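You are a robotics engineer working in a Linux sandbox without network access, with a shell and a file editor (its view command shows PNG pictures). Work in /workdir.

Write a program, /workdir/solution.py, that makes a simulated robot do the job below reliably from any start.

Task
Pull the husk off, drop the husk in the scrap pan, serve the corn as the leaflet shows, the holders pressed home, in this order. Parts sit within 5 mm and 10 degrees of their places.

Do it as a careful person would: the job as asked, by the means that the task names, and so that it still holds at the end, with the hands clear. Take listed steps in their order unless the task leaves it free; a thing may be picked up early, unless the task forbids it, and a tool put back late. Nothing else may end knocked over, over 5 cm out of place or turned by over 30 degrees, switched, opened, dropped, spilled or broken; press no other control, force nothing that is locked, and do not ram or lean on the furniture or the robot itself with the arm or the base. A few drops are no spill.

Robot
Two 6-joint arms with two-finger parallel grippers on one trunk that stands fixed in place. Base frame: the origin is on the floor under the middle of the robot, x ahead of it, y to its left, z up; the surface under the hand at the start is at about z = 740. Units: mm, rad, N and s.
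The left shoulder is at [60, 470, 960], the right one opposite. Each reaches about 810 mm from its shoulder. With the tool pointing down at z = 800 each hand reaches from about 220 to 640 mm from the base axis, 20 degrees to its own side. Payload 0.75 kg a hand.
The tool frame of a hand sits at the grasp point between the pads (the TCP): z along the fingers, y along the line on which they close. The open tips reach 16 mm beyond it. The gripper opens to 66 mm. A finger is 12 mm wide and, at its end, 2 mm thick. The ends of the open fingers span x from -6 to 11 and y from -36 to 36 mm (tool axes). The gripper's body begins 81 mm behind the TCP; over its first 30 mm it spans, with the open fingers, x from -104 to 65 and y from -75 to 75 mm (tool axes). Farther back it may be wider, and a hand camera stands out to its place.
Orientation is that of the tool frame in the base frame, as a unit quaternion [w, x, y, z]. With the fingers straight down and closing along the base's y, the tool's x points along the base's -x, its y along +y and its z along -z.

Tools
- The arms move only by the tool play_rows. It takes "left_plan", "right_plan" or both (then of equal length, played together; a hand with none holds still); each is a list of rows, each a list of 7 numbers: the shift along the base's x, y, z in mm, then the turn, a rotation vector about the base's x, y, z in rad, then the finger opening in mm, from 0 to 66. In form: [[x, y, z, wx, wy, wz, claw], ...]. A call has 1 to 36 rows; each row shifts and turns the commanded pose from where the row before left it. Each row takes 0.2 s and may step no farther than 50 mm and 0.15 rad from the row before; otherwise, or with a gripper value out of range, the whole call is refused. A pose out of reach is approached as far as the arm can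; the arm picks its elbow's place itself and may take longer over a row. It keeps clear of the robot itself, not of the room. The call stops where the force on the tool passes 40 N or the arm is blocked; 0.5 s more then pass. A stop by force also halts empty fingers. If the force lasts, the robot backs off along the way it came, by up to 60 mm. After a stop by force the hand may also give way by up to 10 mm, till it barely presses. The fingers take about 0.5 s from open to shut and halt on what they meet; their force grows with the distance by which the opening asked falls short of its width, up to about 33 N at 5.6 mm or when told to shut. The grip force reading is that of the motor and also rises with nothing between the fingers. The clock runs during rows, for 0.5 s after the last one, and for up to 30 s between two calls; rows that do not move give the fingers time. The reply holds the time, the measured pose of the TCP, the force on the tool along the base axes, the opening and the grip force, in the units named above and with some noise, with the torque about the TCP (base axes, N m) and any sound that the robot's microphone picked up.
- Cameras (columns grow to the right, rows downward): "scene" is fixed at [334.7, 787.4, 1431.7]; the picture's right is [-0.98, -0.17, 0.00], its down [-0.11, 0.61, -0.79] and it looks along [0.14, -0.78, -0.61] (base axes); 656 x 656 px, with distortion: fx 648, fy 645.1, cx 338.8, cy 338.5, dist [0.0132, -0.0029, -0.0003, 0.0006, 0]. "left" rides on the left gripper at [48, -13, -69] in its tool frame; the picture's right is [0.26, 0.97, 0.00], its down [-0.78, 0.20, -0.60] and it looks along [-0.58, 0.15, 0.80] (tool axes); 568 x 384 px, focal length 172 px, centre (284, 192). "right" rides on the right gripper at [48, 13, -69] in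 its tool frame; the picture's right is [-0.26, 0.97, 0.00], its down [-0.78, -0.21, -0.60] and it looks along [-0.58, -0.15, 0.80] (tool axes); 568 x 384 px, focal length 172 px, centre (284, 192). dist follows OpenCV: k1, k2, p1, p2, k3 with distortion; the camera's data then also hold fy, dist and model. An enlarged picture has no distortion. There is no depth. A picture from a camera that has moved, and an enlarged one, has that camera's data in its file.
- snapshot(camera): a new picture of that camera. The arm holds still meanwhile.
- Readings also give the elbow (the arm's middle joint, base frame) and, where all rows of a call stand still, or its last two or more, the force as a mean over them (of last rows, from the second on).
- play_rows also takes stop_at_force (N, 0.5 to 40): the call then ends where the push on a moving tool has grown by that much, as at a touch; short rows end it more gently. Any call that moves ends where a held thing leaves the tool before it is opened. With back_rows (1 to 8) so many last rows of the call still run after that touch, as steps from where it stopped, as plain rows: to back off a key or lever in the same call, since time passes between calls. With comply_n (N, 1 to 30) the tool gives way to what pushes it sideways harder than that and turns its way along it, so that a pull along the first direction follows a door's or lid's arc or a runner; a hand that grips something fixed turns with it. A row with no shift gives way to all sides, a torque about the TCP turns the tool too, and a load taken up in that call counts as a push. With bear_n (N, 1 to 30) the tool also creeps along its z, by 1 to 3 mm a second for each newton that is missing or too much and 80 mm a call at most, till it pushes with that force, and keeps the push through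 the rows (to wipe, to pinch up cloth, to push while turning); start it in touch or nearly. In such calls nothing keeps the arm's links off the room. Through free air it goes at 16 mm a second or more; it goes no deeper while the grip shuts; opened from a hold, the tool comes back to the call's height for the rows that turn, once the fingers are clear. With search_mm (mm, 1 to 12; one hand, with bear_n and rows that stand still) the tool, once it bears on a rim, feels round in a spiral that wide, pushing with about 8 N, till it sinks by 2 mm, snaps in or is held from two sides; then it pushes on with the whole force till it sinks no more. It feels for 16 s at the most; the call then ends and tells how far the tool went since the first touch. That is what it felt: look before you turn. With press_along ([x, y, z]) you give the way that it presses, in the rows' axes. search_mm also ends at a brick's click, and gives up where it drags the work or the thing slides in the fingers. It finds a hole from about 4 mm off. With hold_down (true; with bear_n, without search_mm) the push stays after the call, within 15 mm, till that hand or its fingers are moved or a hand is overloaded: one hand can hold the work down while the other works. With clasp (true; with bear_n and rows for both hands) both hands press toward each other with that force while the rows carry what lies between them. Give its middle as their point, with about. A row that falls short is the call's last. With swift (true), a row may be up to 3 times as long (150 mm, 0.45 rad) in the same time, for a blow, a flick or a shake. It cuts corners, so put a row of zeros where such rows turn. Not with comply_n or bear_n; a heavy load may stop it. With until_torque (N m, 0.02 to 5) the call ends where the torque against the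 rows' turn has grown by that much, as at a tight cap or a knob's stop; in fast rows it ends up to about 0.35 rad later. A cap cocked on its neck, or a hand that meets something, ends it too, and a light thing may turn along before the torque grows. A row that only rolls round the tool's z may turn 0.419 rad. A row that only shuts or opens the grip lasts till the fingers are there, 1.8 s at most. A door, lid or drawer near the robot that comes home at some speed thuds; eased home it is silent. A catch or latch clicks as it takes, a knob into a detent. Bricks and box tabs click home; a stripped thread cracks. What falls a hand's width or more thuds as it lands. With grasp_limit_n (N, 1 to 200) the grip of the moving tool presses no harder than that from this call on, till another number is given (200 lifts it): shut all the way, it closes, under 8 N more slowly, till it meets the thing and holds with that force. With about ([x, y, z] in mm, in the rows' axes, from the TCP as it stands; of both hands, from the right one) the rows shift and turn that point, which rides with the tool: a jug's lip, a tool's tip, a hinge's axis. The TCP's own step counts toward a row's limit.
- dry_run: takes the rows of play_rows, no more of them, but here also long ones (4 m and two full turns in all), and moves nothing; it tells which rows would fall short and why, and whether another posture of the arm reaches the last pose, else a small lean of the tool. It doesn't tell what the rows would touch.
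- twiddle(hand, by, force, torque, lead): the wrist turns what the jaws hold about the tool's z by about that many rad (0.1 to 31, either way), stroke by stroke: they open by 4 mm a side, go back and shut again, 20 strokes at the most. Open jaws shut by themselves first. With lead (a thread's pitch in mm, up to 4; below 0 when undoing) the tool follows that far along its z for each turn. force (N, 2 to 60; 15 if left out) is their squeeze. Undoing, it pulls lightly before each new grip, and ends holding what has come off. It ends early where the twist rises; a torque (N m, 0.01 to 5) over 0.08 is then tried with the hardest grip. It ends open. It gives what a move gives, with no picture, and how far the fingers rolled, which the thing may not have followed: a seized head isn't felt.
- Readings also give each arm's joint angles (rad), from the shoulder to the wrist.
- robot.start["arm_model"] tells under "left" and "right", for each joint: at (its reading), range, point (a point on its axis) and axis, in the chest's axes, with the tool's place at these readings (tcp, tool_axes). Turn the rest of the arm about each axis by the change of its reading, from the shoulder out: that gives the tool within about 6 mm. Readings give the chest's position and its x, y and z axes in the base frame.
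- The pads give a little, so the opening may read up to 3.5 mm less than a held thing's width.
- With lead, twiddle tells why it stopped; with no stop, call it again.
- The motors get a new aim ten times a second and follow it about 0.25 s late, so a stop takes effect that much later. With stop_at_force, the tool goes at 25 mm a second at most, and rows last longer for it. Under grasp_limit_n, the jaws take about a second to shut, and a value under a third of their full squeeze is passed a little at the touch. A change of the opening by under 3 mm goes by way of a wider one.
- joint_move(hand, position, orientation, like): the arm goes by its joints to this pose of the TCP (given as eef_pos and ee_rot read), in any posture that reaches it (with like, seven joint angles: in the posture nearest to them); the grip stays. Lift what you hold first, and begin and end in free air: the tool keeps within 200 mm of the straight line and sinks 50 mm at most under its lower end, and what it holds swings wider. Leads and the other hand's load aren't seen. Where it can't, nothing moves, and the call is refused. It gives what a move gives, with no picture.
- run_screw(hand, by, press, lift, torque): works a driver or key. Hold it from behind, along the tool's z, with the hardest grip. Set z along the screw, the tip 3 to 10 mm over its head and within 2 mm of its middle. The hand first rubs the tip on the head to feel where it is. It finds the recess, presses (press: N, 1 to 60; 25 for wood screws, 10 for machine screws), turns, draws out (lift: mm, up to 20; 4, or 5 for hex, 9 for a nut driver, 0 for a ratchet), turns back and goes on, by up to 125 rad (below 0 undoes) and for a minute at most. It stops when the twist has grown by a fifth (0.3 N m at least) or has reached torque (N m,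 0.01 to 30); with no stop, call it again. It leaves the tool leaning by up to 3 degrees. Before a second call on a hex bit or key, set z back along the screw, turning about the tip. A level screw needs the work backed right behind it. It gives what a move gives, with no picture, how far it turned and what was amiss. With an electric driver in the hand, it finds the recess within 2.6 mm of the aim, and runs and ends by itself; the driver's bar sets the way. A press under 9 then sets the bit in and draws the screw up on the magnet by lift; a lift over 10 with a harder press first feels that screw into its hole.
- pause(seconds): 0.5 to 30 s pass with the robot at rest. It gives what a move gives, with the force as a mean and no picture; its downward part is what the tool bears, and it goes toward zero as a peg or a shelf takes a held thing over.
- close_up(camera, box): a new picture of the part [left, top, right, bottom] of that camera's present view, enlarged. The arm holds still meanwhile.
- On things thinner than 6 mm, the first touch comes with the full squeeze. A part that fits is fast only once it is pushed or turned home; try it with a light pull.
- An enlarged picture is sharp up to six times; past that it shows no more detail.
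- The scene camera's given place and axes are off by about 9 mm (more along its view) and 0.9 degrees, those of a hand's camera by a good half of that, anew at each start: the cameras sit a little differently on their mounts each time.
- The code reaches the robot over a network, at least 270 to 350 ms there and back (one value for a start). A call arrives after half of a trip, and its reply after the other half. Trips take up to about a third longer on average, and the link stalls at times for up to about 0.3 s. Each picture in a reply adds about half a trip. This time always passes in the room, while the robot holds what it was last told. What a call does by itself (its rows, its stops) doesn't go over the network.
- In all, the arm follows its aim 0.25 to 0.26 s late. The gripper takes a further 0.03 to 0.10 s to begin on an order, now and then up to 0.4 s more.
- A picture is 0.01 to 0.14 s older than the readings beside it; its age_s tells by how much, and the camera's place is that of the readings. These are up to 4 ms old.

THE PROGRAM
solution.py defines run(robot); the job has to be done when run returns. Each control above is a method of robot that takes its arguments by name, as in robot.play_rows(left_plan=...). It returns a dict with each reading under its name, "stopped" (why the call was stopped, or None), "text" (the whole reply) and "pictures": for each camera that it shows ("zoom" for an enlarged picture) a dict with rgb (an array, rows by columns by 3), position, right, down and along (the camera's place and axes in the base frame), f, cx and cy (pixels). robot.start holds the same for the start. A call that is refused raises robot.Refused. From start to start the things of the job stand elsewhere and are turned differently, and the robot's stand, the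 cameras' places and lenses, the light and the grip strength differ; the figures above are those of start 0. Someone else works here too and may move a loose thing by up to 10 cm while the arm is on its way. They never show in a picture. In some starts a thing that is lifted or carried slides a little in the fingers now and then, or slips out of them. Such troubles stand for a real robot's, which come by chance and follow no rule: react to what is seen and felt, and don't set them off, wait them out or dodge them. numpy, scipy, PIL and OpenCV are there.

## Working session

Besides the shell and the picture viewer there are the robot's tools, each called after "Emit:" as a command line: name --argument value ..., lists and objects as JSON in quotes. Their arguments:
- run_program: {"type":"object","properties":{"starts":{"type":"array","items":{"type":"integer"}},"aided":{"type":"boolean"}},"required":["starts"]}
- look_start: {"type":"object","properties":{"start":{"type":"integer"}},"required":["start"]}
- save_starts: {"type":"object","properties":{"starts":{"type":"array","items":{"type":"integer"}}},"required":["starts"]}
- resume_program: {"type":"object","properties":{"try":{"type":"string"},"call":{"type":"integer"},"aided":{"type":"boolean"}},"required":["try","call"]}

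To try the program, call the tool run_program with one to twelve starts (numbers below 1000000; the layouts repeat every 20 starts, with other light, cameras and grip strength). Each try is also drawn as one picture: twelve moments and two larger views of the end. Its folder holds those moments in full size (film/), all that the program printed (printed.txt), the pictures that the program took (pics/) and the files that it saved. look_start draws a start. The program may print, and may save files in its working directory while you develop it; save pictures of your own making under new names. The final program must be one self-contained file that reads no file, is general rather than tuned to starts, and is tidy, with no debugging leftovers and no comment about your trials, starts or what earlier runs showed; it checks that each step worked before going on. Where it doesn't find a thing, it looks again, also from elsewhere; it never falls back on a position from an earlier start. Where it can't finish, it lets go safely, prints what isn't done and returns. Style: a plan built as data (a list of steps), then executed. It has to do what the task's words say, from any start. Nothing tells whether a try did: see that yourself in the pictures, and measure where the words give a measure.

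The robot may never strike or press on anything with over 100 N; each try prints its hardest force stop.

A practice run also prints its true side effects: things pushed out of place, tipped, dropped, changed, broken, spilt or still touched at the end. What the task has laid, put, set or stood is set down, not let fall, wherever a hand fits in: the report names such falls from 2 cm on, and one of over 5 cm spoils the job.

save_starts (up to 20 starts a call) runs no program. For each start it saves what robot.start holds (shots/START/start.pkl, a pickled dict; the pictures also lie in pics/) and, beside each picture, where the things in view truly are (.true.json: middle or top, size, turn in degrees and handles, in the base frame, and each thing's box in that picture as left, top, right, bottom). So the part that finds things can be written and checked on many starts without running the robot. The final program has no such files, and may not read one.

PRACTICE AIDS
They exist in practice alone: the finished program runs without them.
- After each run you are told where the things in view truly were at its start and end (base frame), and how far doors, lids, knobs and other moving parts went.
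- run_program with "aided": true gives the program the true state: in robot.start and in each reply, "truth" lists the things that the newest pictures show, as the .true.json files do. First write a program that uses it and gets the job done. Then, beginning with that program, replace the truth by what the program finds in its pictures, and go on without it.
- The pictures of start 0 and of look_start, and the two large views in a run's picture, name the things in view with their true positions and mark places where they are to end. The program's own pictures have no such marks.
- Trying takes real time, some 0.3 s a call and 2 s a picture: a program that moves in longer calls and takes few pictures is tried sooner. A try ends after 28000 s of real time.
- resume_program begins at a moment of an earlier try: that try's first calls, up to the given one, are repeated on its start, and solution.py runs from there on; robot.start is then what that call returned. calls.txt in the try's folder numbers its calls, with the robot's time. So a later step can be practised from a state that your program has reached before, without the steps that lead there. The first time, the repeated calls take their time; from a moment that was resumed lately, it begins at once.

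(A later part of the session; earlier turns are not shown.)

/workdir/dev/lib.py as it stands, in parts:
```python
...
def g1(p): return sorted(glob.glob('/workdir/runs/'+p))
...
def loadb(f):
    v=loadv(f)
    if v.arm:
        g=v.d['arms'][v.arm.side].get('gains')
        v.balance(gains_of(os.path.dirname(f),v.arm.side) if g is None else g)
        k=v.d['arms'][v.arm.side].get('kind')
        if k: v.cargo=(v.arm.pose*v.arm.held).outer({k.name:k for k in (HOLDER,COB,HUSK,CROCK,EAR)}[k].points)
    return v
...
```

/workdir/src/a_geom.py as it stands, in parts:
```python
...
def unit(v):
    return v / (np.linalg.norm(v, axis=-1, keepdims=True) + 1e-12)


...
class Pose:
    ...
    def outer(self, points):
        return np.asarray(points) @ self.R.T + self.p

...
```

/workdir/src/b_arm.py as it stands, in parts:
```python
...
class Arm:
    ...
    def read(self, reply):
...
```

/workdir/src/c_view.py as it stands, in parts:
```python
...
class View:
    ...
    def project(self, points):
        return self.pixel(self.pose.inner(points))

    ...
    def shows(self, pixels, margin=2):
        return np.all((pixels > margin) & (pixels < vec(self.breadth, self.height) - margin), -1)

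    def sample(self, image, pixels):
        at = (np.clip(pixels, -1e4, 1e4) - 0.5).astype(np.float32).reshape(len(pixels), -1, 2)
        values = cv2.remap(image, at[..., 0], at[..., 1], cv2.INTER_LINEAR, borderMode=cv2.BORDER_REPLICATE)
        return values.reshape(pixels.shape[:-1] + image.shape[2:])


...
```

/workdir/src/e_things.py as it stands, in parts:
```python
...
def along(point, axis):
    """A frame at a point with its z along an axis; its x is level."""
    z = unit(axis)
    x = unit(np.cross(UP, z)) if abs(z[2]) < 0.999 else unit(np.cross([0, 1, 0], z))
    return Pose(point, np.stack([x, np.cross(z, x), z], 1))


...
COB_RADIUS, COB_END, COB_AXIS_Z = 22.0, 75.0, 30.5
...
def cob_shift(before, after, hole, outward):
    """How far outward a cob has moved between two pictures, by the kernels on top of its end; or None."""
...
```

View /workdir/dev/m1.png

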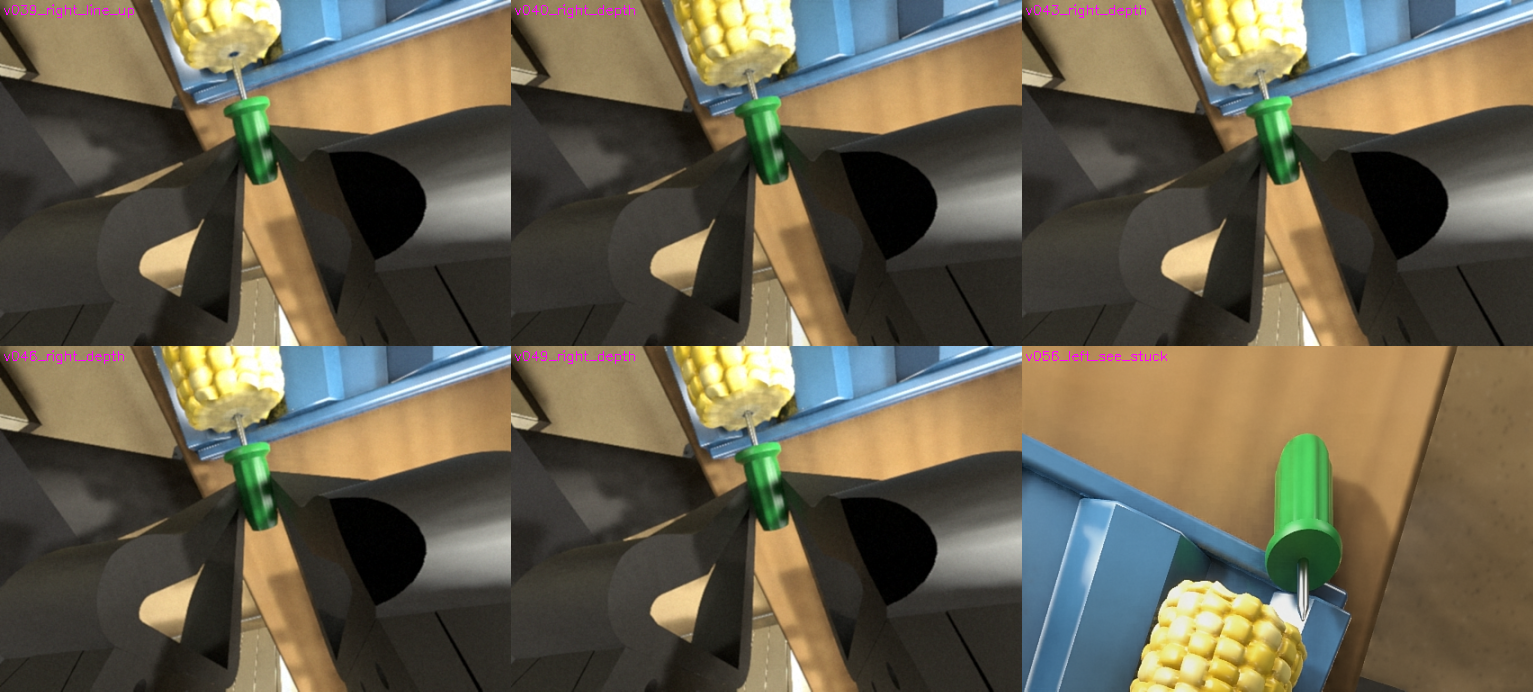

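```bash
cd /workdir/dev; cat > t74.py <<'EOF'
exec(open('lib.py').read())
VERB=False
def end_points():
    angle, length = np.meshgrid(np.arange(-0.7, 0.7, 0.025), np.arange(-15, 0, 0.5))
    top = np.stack([COB_RADIUS * np.sin(angle), COB_RADIUS * np.cos(angle), length], -1).reshape(-1, 3)
    u, v = np.meshgrid(np.arange(-23, 23, 0.6), np.arange(-14, 23, 0.8))
    return np.vstack([top, np.stack([u, v, 0 * u], -1)[(np.hypot(u, v) < 22.5) & ((abs(u) > 4.5) | (v > 6))]])
def new_shift(before, after, hole, outward):
    face = along(hole, outward)
    points = face.outer(end_points())
    points = points[before.shows(before.project(points), 3)]
    def details(view, points):
        return view.sample(view.image - cv2.GaussianBlur(view.image, (0, 0), 7), view.project(points))
    shifts = np.array([(x, 0, z) for x in (-1.4,-0.7, 0, 0.7,1.4) for z in np.arange(-12, 12, 0.3)])
    moved = points + (shifts @ face.R.T)[:, None]
    shown = after.shows(after.project(moved))[..., None]
    a, b = details(before, points[None]) * shown, details(after, moved) * shown
    likeness = (a * b).sum((1, 2)) / np.sqrt((a * a).sum((1, 2)) * (b * b).sum((1, 2)) + 1e-9)
    k=likeness.argmax(); far=np.abs(shifts[:,2]-shifts[k,2])>3
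    return shifts[k, 2], likeness[k], likeness[far].max(), len(points)
rows=[]
for run in g1('02[679]_start*'):
    fs=sorted(glob.glob(run+'/v*.png')); last={}
    for f in fs:
        side=f.split('/')[-1].split('_')[1]
        if f.endswith('line_up.png'): last[side]=f
        elif f.endswith('depth.png') and side in last:
            b,a=loadb(last[side]),loadb(f); h=b.arm.pose*b.arm.held; out=unit(h.R[:,2]*[1,1,0]); hole=h.p-21.7*out; hole[2]=770.5
            if not b.truth: continue
            cob=lambda v: np.array(min((t for t in v.truth if t['name']=='trimmed cob'),key=lambda t:np.linalg.norm(np.array(t['centre'])-hole+75*out))['centre'])
            tr=(cob(a)-cob(b))@out; old=cob_shift(b,a,hole,out); t0=time.time(); n=new_shift(b,a,hole,out)
            rows.append((f.split('runs/')[1][:18],tr,np.nan if old is None else old,*n,time.time()-t0))
A=np.array([r[1:] for r in rows]); print(len(A),'old err',np.nanstd(A[:,1]-A[:,0]),'new',np.mean(A[:,2]-A[:,0]),np.std(A[:,2]-A[:,0]),'likeness pct',np.percentile(A[:,3],[0,2,10,50]),'margin',np.percentile(A[:,3]-A[:,4],[0,2,10,50]),A[:,-1].mean())
for r in rows:
    if not abs(r[2]-r[1])<1.6 or abs(r[3]-r[1])>1.6 or r[4]<0.6: print(r[0],np.round(r[1:7],2))
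EOF
python3 t74.py; grep -h "\] hole" ../runs/02[679]_start*/log.txt | sed 's/.*\[\(.*\)\]$/\1/' | awk '{x=$1<0?-$1:$1; print int(x)}' | sort -n | uniq -c
```

```text
177 old err 1.275582662063833 new 0.060395496122067426 0.4909699956033796 likeness pct [0.33 0.66 0.8  0.9 ] margin [0.25 0.45 0.58 0.67] 0.22015789538453528
027_start62/v035_l [  -3.13   -2.4    -2.1     0.33    0.08 4213.  ]
027_start69/v036_l [  -0.89   -0.9    -0.9     0.6     0.13 4213.  ]
029_start73/v056_l [  -2.99   -2.1    -2.1     0.57    0.12 4114.  ]
029_start79/v037_r [   0.     -6.3     0.3     0.93    0.18 3226.  ]
029_start79/v040_r [   0.     -6.9     0.      0.91    0.17 3289.  ]
029_start79/v043_r [   0.     -6.      0.      0.92    0.13 3137.  ]
029_start79/v046_r [   0.    -6.9    0.     0.9    0.1 3281. ]
029_start79/v049_r [   0.     -8.4    -0.6     0.88    0.15 3411.  ]
029_start79/v052_r [   0.       nan   -1.2     0.86    0.19 2981.  ]
    124 0
     45 1
      1 2
      1 5
```

```bash
cd /workdir; ls src dev; wc -l src/*; cat dev/mk.sh; cat dev/t74.py
```

```text
dev:
base0.py
dbg.py
e1.py
e2.py
e3.py
ed.py
fit0.py
id1.py
id2.py
lg.sh
lib.py
m1.png
m2.png
mk.sh
mont.py
obs1.pkl
obs2.pkl
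obs3.pkl
r1.py
r2.py
scenes0.png
scenes1.png
scenes2.png
scenes3.png
scenes4.png
src_021
t1.py
t10.py
t11.py
t12.py
t13.py
t14.py
t15.py
t16.py
t17.py
t18.py
t19.py
t2.py
t20.py
t21.py
t22.py
t23.py
t24.py
t25.py
t26.py
t27.py
t28.py
t29.py
t3.py
t30.py
t31.py
t32.py
t33.py
t34.py
t35.py
t36.py
t37.py
t38.py
t39.py
t4.py
t40.py
t41.py
t42.py
t43.py
t44.py
t45.py
t46.py
t47.py
t48.py
t49.py
t5.py
t50.py
t51.py
t52.py
t53.py
t54.py
t55.py
t56.py
t6.py
t60.py
t61.py
t62.py
t63.py
t64.py
t65.py
t66.py
t67.py
t7.py
t70.py
t71.py
t72.py
t73.py
t74.py
t8.py
t9.py
util.py
x1.py
x10.py
x2.py
x3.py
x4.py
x5.py
x6.py
x7.py
x8.py
x9.py

src:
a_geom.py
b_arm.py
c_view.py
d_server.py
e_things.py
f_scene.py
g_grips.py
m_survey.py
n_handle.py
p_husk.py
q_serve.py
r_holders.py
y_plan.py
   157 src/a_geom.py
   311 src/b_arm.py
   245 src/c_view.py
   149 src/d_server.py
   259 src/e_things.py
   120 src/f_scene.py
    54 src/g_grips.py
    69 src/m_survey.py
   421 src/n_handle.py
   103 src/p_husk.py
   215 src/q_serve.py
   287 src/r_holders.py
    79 src/y_plan.py
  2469 total
#!/bin/bash
cd /workdir; cat src/[a-y]_*.py dev/dbg.py "$@" > solution.py; python3 -m py_compile solution.py && wc -l solution.py
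exec(open('lib.py').read())
VERB=False
def end_points():
    angle, length = np.meshgrid(np.arange(-0.7, 0.7, 0.025), np.arange(-15, 0, 0.5))
    top = np.stack([COB_RADIUS * np.sin(angle), COB_RADIUS * np.cos(angle), length], -1).reshape(-1, 3)
    u, v = np.meshgrid(np.arange(-23, 23, 0.6), np.arange(-14, 23, 0.8))
    return np.vstack([top, np.stack([u, v, 0 * u], -1)[(np.hypot(u, v) < 22.5) & ((abs(u) > 4.5) | (v > 6))]])
def new_shift(before, after, hole, outward):
    face = along(hole, outward)
    points = face.outer(end_points())
    points = points[before.shows(before.project(points), 3)]
    def details(view, points):
        return view.sample(view.image - cv2.GaussianBlur(view.image, (0, 0), 7), view.project(points))
    shifts = np.array([(x, 0, z) for x in (-1.4,-0.7, 0, 0.7,1.4) for z in np.arange(-12, 12, 0.3)])
    moved = points + (shifts @ face.R.T)[:, None]
    shown = after.shows(after.project(moved))[..., None]
    a, b = details(before, points[None]) * shown, details(after, moved) * shown
    likeness = (a * b).sum((1, 2)) / np.sqrt((a * a).sum((1, 2)) * (b * b).sum((1, 2)) + 1e-9)
    k=likeness.argmax(); far=np.abs(shifts[:,2]-shifts[k,2])>3
    return shifts[k, 2], likeness[k], likeness[far].max(), len(points)
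rows=[]
for run in g1('02[679]_start*'):
    fs=sorted(glob.glob(run+'/v*.png')); last={}
    for f in fs:
        side=f.split('/')[-1].split('_')[1]
        if f.endswith('line_up.png'): last[side]=f
        elif f.endswith('depth.png') and side in last:
            b,a=loadb(last[side]),loadb(f); h=b.arm.pose*b.arm.held; out=unit(h.R[:,2]*[1,1,0]); hole=h.p-21.7*out; hole[2]=770.5
            if not b.truth: continue
            cob=lambda v: np.array(min((t for t in v.truth if t['name']=='trimmed cob'),key=lambda t:np.linalg.norm(np.array(t['centre'])-hole+75*out))['centre'])
            tr=(cob(a)-cob(b))@out; old=cob_shift(b,a,hole,out); t0=time.time(); n=new_shift(b,a,hole,out)
            rows.append((f.split('runs/')[1][:18],tr,np.nan if old is None else old,*n,time.time()-t0))
A=np.array([r[1:] for r in rows]); print(len(A),'old err',np.nanstd(A[:,1]-A[:,0]),'new',np.mean(A[:,2]-A[:,0]),np.std(A[:,2]-A[:,0]),'likeness pct',np.percentile(A[:,3],[0,2,10,50]),'margin',np.percentile(A[:,3]-A[:,4],[0,2,10,50]),A[:,-1].mean())
for r in rows:
    if not abs(r[2]-r[1])<1.6 or abs(r[3]-r[1])>1.6 or r[4]<0.6: print(r[0],np.round(r[1:7],2))
```

```bash
cd /workdir; cat src/e_things.py
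```

```text
# ---------------------------------------------------------------- round things
# Each has its axis along the z of its frame.

def along(point, axis):
    """A frame at a point with its z along an axis; its x is level."""
    z = unit(axis)
    x = unit(np.cross(UP, z)) if abs(z[2]) < 0.999 else unit(np.cross([0, 1, 0], z))
    return Pose(point, np.stack([x, np.cross(z, x), z], 1))


def greenness(c):
    return np.minimum(c[..., 1] - c[..., 0], 1.5 * (c[..., 1] - c[..., 2])) / (c.sum(-1) + 0.3)


def holder_green(c):
    return 1.5 * np.clip(greenness(c), -0.02, 0.14)


def leaf_green(c):
    return 3.5 * np.clip(greenness(c), -0.06, 0.03)


def corn_yellow(c):
    red = np.maximum(c[..., 0] - c[..., 1], 0)
    return 2.5 * np.clip((c[..., 1] - c[..., 2] - 1.7 * red) / (c.sum(-1) + 0.3), -0.03, 0.09)


def china_white(c):
    return 0.3 * (c[..., 1] + c[..., 2])


def tin_grey(c):
    blue = blueness(c)
    return 1.5 * np.where(blue < 0.05, np.clip(blue, -0.12, 0), -0.12)


class Kind:
    """A kind of round thing.

    It has a mass, a colour that sets it off, and convex parts as they look. rest is the height of its axis when it
    lies, and rough tells how far its outline may stray from the parts (mm)."""

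    def __init__(self, name, mass, colour, rest, rough, *parts):
        self.name, self.mass, self.colour, self.rest, self.rough = name, mass, colour, rest, rough
        self.parts = [turned_part(*profile) for profile in parts]
        self.points = np.vstack([turned_part(*filled_in(profile)) for profile in parts])
        self.radius = self.points[:, 0].max()
        self.ends = vec(self.points[:, 2].min(), self.points[:, 2].max())


# A holder's frame lies under its collar, and z points along the handle, away from the spike.
# An ear is a cob in its husk. Ear and husk have the frame of that cob, and z points to the husk's tip.
# The other frames lie in the middle.
SPIKE, HANDLE = 20.0, 40.0
COB_RADIUS, COB_END, COB_AXIS_Z = 22.0, 75.0, 30.5
CROCK_HALF = 18.0

HOLDER = Kind("holder", 0.0, holder_green, 10, 2.2, [(0, 10.9), (0.8, 11.25), (3, 11.25), (5, 8.3)],
              [(5, 8.1), (35, 8.1), (39, 7), (HANDLE, 6)])
COLLAR_RIM = circle(vec(0, 0, 3), HOLDER.radius, 120)
COB = Kind("cob", 0.2, corn_yellow, COB_RADIUS, 5,
           [(s * z, r) for s in (-1, 1) for z, r in ((76.5, 17), (75, 20.5), (71, 23.2), (62, 24.2), (20, 24.2))])
LEAVES = [(-36, 28), (20, 28), (80, 28), (108, 23), (122, 15), (132, 7)]
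HUSK = Kind("husk", 0.04, leaf_green, 26, 5, LEAVES)
EAR = Kind("ear", 0.24, corn_yellow, 26, 5, LEAVES, [(-76.5, 17), (-75, 20.5), (-71, 23.2), (-62, 24.2), (-30, 24.2)])
CROCK = Kind("crock", 0.08, china_white, 22, 0.8, [(-CROCK_HALF, 22), (CROCK_HALF, 22)])

# Doubt about a pose: mm along its own x, y and z, and rad about its x and y.
STANDING, LYING = vec(7, 7, 0.4, 0.005, 0.005), vec(6, 0.5, 10, 0.01, 0.08)
IN_THE_AIR, IN_OWN_HAND = vec(1.5, 1.5, 4, 0.05, 0.04), vec(2, 2, 2, 0.06, 0.06)
HANGING, PERCHED = vec(2, 2, 1.5, 0.005, 0.005), vec(5, 5, 6, 0.005, 0.005)


def fit_pose(view, guess, doubt, features, reaches):
    def pose(x):
        return guess * Pose(np.zeros(3), np.eye(3)).nudged(np.r_[x * doubt, 0])

    fit = EdgeFit(view, lambda x: pose(x).inverse() * view.pose, np.zeros(5), features, reaches)
    fit.pose, fit.quality = pose(fit.x), fit.share
    return fit


def husk_at_tip(view, pose):
    """Whether the top of a lying ear is green toward its tip, and greener than at its bare end."""
    def green(first, last):
        x, z = np.meshgrid(np.arange(-12, 13, 3), np.arange(first, last, 3))
        top = pose.outer(np.stack([x, np.full(x.shape, 21), z], -1))
        return np.median(greenness(view.sample(view.image, view.project(top))))

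    return green(-30, 70) > max(0.004, green(-70, -42) + 0.005)


def fit_round(view, kind, guess, doubt):
    """Fits a round thing near a guessed pose. The fit's quality is low unless all sides that show are matched."""
    def outline(eye):
        return silhouette(kind.parts, eye, max(0.5, 1.5 * np.linalg.norm(eye.p) / view.f))

    view = view.coarser(max(1, kind.rough / 2 * view.f / np.linalg.norm(guess.p - view.pose.p)))
    reaches = np.geomspace(7 + kind.rough, kind.rough, 4)[[0, 1, 2, 3, 3]]
    fit = fit_pose(view, guess, doubt, [(unhidden(view, outline), colour_step(kind.colour))], reaches)
    if fit.score:
        eye = fit.pose.inverse() * view.pose
        fit.quality = min(fit.share, fit.score / (0.6 * len(outline(eye))))
        if abs(unit(eye.p)[2]) < 0.9:
            ends = np.abs(fit.points[:, 2] - kind.ends.mean()) > 0.46 * np.ptp(kind.ends)
            fit.quality = min(fit.quality, 0.2 + fit.good[ends].sum() / (ends.sum() + 2))
    return fit


def fit_held(view, kind, guess):
    """Fits a thing in the camera's own hand.

    Of a holder, the collar and the handle's end stand clear, and the curve of the collar's rim tells its tilt.
    The crock is seen from its top, which does not tell its tilt; it hangs as it stood."""
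    def ends(eye):
        edges = silhouette(HOLDER.parts, eye, 0.4)
        beside_spike = np.abs(np.cross(unit(eye.p * [1, 1, 0]), edges[:, :3])[:, 2]) > 3
        return edges[(edges[:, 2] < 4.5) & beside_spike | (edges[:, 2] > HANDLE - 2.5)]

    def rim(eye):
        return COLLAR_RIM[COLLAR_RIM[:, :2] @ unit(eye.p[:2]) > 4]

    def sides(profile):
        green = np.pad(greenness(profile), ((0, 0), (2, 2)), "edge")
        return green[:, :-6], green[:, 6:], profile[:, 2:] - profile[:, :-2]

    def green_ends(profile):
        inner, outer, step = sides(profile)
        return np.linalg.norm(step, axis=-1) * (inner - outer > 0.03)

    def green_brightens(profile):
        inner, outer, step = sides(profile)
        return step[..., 1] * (np.minimum(inner, outer) > 0.03)

    if kind is not HOLDER:
        return fit_round(view, kind, guess, HANGING if kind is CROCK else IN_OWN_HAND)
    return fit_pose(view, guess, IN_OWN_HAND, [(ends, green_ends), (rim, green_brightens)], (5, 3, 2, 1.2, 0.7, 0.6))


def fit_stuck(view, guess):
    """Fits a holder that sticks in a cob, by the part of its handle that the cob does not hide."""
    def handle(eye):
        edges = silhouette(HOLDER.parts, eye, 0.8)
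        return edges[edges[:, 2] > HANDLE / 2]

    view = view.coarser(max(1, HOLDER.rough / 2 * view.f / np.linalg.norm(guess.p - view.pose.p)))
    features = [(unhidden(view, handle), colour_step(holder_green))]
    fit = best(fit_pose(view, guess.shifted(mm * guess.R[:, 2]), LYING, features, (8, 5, 3, 2.2, 2.2))
               for mm in (0, -6, 8, 15))
    if fit.score:
        tip = fit.points[:, 2] > HANDLE - 5.1
        fit.quality = min(fit.share, fit.good[tip].sum() / (tip.sum() + 4))
    return fit


def box_distance(points, half, radius=0.0):
    """Signed distance to a box round the origin, with these half sizes and rounded edges."""
    out = np.abs(points) - half + radius
    return np.linalg.norm(np.maximum(out, 0), axis=-1) + np.minimum(out.max(-1), 0) - radius


def patches(view, colour, near, reach, half, radius, yaws=(0,), count=8):
    """Level frames round a point in which a rounded box stands out in a colour, with its contrast, best first."""
    step = max(1.5, min(half) / 14)
    size = int((np.hypot(*half) + 12) / step)
    span = step * np.arange(-int(reach / step) - size, int(reach / step) + size + 1)
    ground = near + np.stack([*np.meshgrid(span, span), np.zeros((len(span),) * 2)], -1)
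    pixels = view.project(ground)
    seen = (view.shows(pixels) & (view.sample(finger_mask(view).astype(np.uint8), pixels) == 0)).astype(np.float32)
    value = colour(view.sample(view.image, pixels)).astype(np.float32) * seen
    stencil = (ground - near)[len(span) // 2 - size:, len(span) // 2 - size:][:2 * size + 1, :2 * size + 1]
    contrasts = []
    for yaw in yaws:
        depth = box_distance((stencil @ rot_z(yaw))[..., :2], half, radius)
        bands = [(band / band.sum()).astype(np.float32) for band in (abs(depth + 9) < 8, abs(depth - 6.5) < 4.5)]
        (inner, outer), shares = ([cv2.filter2D(image, -1, band) for band in bands] for image in (value, seen))
        shown = np.clip(np.minimum(*shares), 0, 1)
        contrasts.append((inner / np.maximum(shares[0], 0.1) - outer / np.maximum(shares[1], 0.1))
                         * np.sqrt(shown) * (shown > 0.35))
    contrast = np.max(contrasts, 0) * (np.linalg.norm(ground - near, axis=-1) < reach)
    found = []
    while len(found) < count and contrast.max() > 0.015:
        top = np.unravel_index(contrast.argmax(), contrast.shape)
        frame = Pose(ground[top], rot_z(yaws[np.argmax([c[top] for c in contrasts])]))
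        found.append((frame, contrast[top]))
        contrast[box_distance(frame.inner(ground)[..., :2], half, radius) < 0.5 * min(half)] = 0
    return found


def find_lying(view, kind, near, reach, count):
    """Fits of things of this kind whose axes lie level round a point."""
    half, fits = vec(np.ptp(kind.ends) / 2, kind.radius), []
    for frame, _ in patches(view, kind.colour, near, reach, half, 8, np.arange(0, 180, 6) * DEG, count):
        guesses = [along(frame.p - kind.ends.mean() * axis, axis) for axis in (frame.R[:, 0], -frame.R[:, 0])]
        both = [fit_round(view, kind, guess, LYING) for guess in guesses]
        fits.append(best(fit for fit in both if kind is not EAR or husk_at_tip(view, fit.pose)))
    return [fit for fit in fits if fit]


def find_standing(view, kind, near, reach, count):
    """Fits of things of this kind that stand round a point."""
    middle = kind.ends.mean() * UP
    found = patches(view, kind.colour, near + middle, reach, vec(1, 1) * kind.radius, kind.radius, count=count)
    return [fit_round(view, kind, along(frame.p - middle, UP), STANDING) for frame, _ in found]


PAN_HALF = vec(137.5, 62.5, 50)


def find_pan(view, near):
    """The pan's frame on the table, with x along it toward the left; or None."""
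    rim = vec(*near[:2], TABLE + PAN_HALF[2])
    for frame, contrast in patches(view, tin_grey, rim, 200, PAN_HALF[:2], 15, np.arange(44, 137, 2) * DEG, 1):
        if contrast > 0.045:
            return frame.shifted(-PAN_HALF[2] * UP)
    return None


def leaves_in_pan(view, pan):
    """The part of the pan's floor that leaves are seen to cover."""
    x, y = np.meshgrid(np.arange(-120, 121, 3), np.arange(-45, 46, 3))
    pixels = view.project(pan.outer(np.stack([x, y, 0 * x + 35], -1)))
    seen = view.shows(pixels) & (view.sample(finger_mask(view).astype(np.uint8), pixels) == 0)
    return np.mean(seen & (greenness(view.sample(view.image, pixels)) > 0.004))


def find_hole(view, guess, outward):
    """The ray (base frame) to the dark dot in a cob's end face near a guessed point, or None."""
    face, step = along(guess, outward), 0.25
    u, v = np.meshgrid(np.arange(-16, 16, step), np.arange(-34, 34, step))
    pixels = view.project(face.outer(np.stack([u, v, 0 * u], -1)))
    image = cv2.GaussianBlur(view.sample(view.image, pixels), (0, 0), 0.5 / step)
    corn = (2 * image[..., 0] - image[..., 2]) * view.shows(pixels)
    ring = np.sort([np.roll(corn, np.round(p[:2] / step).astype(int), (0, 1)) for p in circle(0, 4.5, 12)], 0)[2]
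    contrast = (ring - corn) / (ring + 0.1) * view.shows(pixels, 8) * (np.abs(u) < 11) * (np.abs(v) < 29)
    top = np.unravel_index(contrast.argmax(), u.shape)
    if contrast[top] < 0.2:
        return None
    dark = np.clip(0.7 * ring[top] + 0.3 * corn[top] - corn, 0, 0.3 * (ring[top] - corn[top]))
    dark *= np.hypot(u - u[top], v - v[top]) < 4
    return unit(face.outer(vec((dark * u).sum(), (dark * v).sum(), 0) / dark.sum()) - view.pose.p)


def cob_shift(before, after, hole, outward):
    """How far outward a cob has moved between two pictures, by the kernels on top of its end; or None."""
    step, face = 0.3, along(hole, outward)

    def kernels(view, lengths, arc):
        length, angle = np.meshgrid(np.arange(*lengths, step), np.arange(-arc, arc, step) / COB_RADIUS)
        points = np.stack([COB_RADIUS * np.sin(angle), COB_RADIUS * np.cos(angle), length], -1)
        image = view.sample(view.image, view.project(face.outer(points)))
        return cv2.GaussianBlur(image, (0, 0), 0.4 / step) - cv2.GaussianBlur(image, (0, 0), 4 / step)

    match = cv2.matchTemplate(kernels(after, (-27, 14), 15), kernels(before, (-15, 2), 11), cv2.TM_CCOEFF_NORMED)
    _, likeness, _, (column, _) = cv2.minMaxLoc(match)
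    log("likeness %.2f" % likeness, round(column * step - 12, 1))
    return column * step - 12 if likeness > 0.45 else None
```

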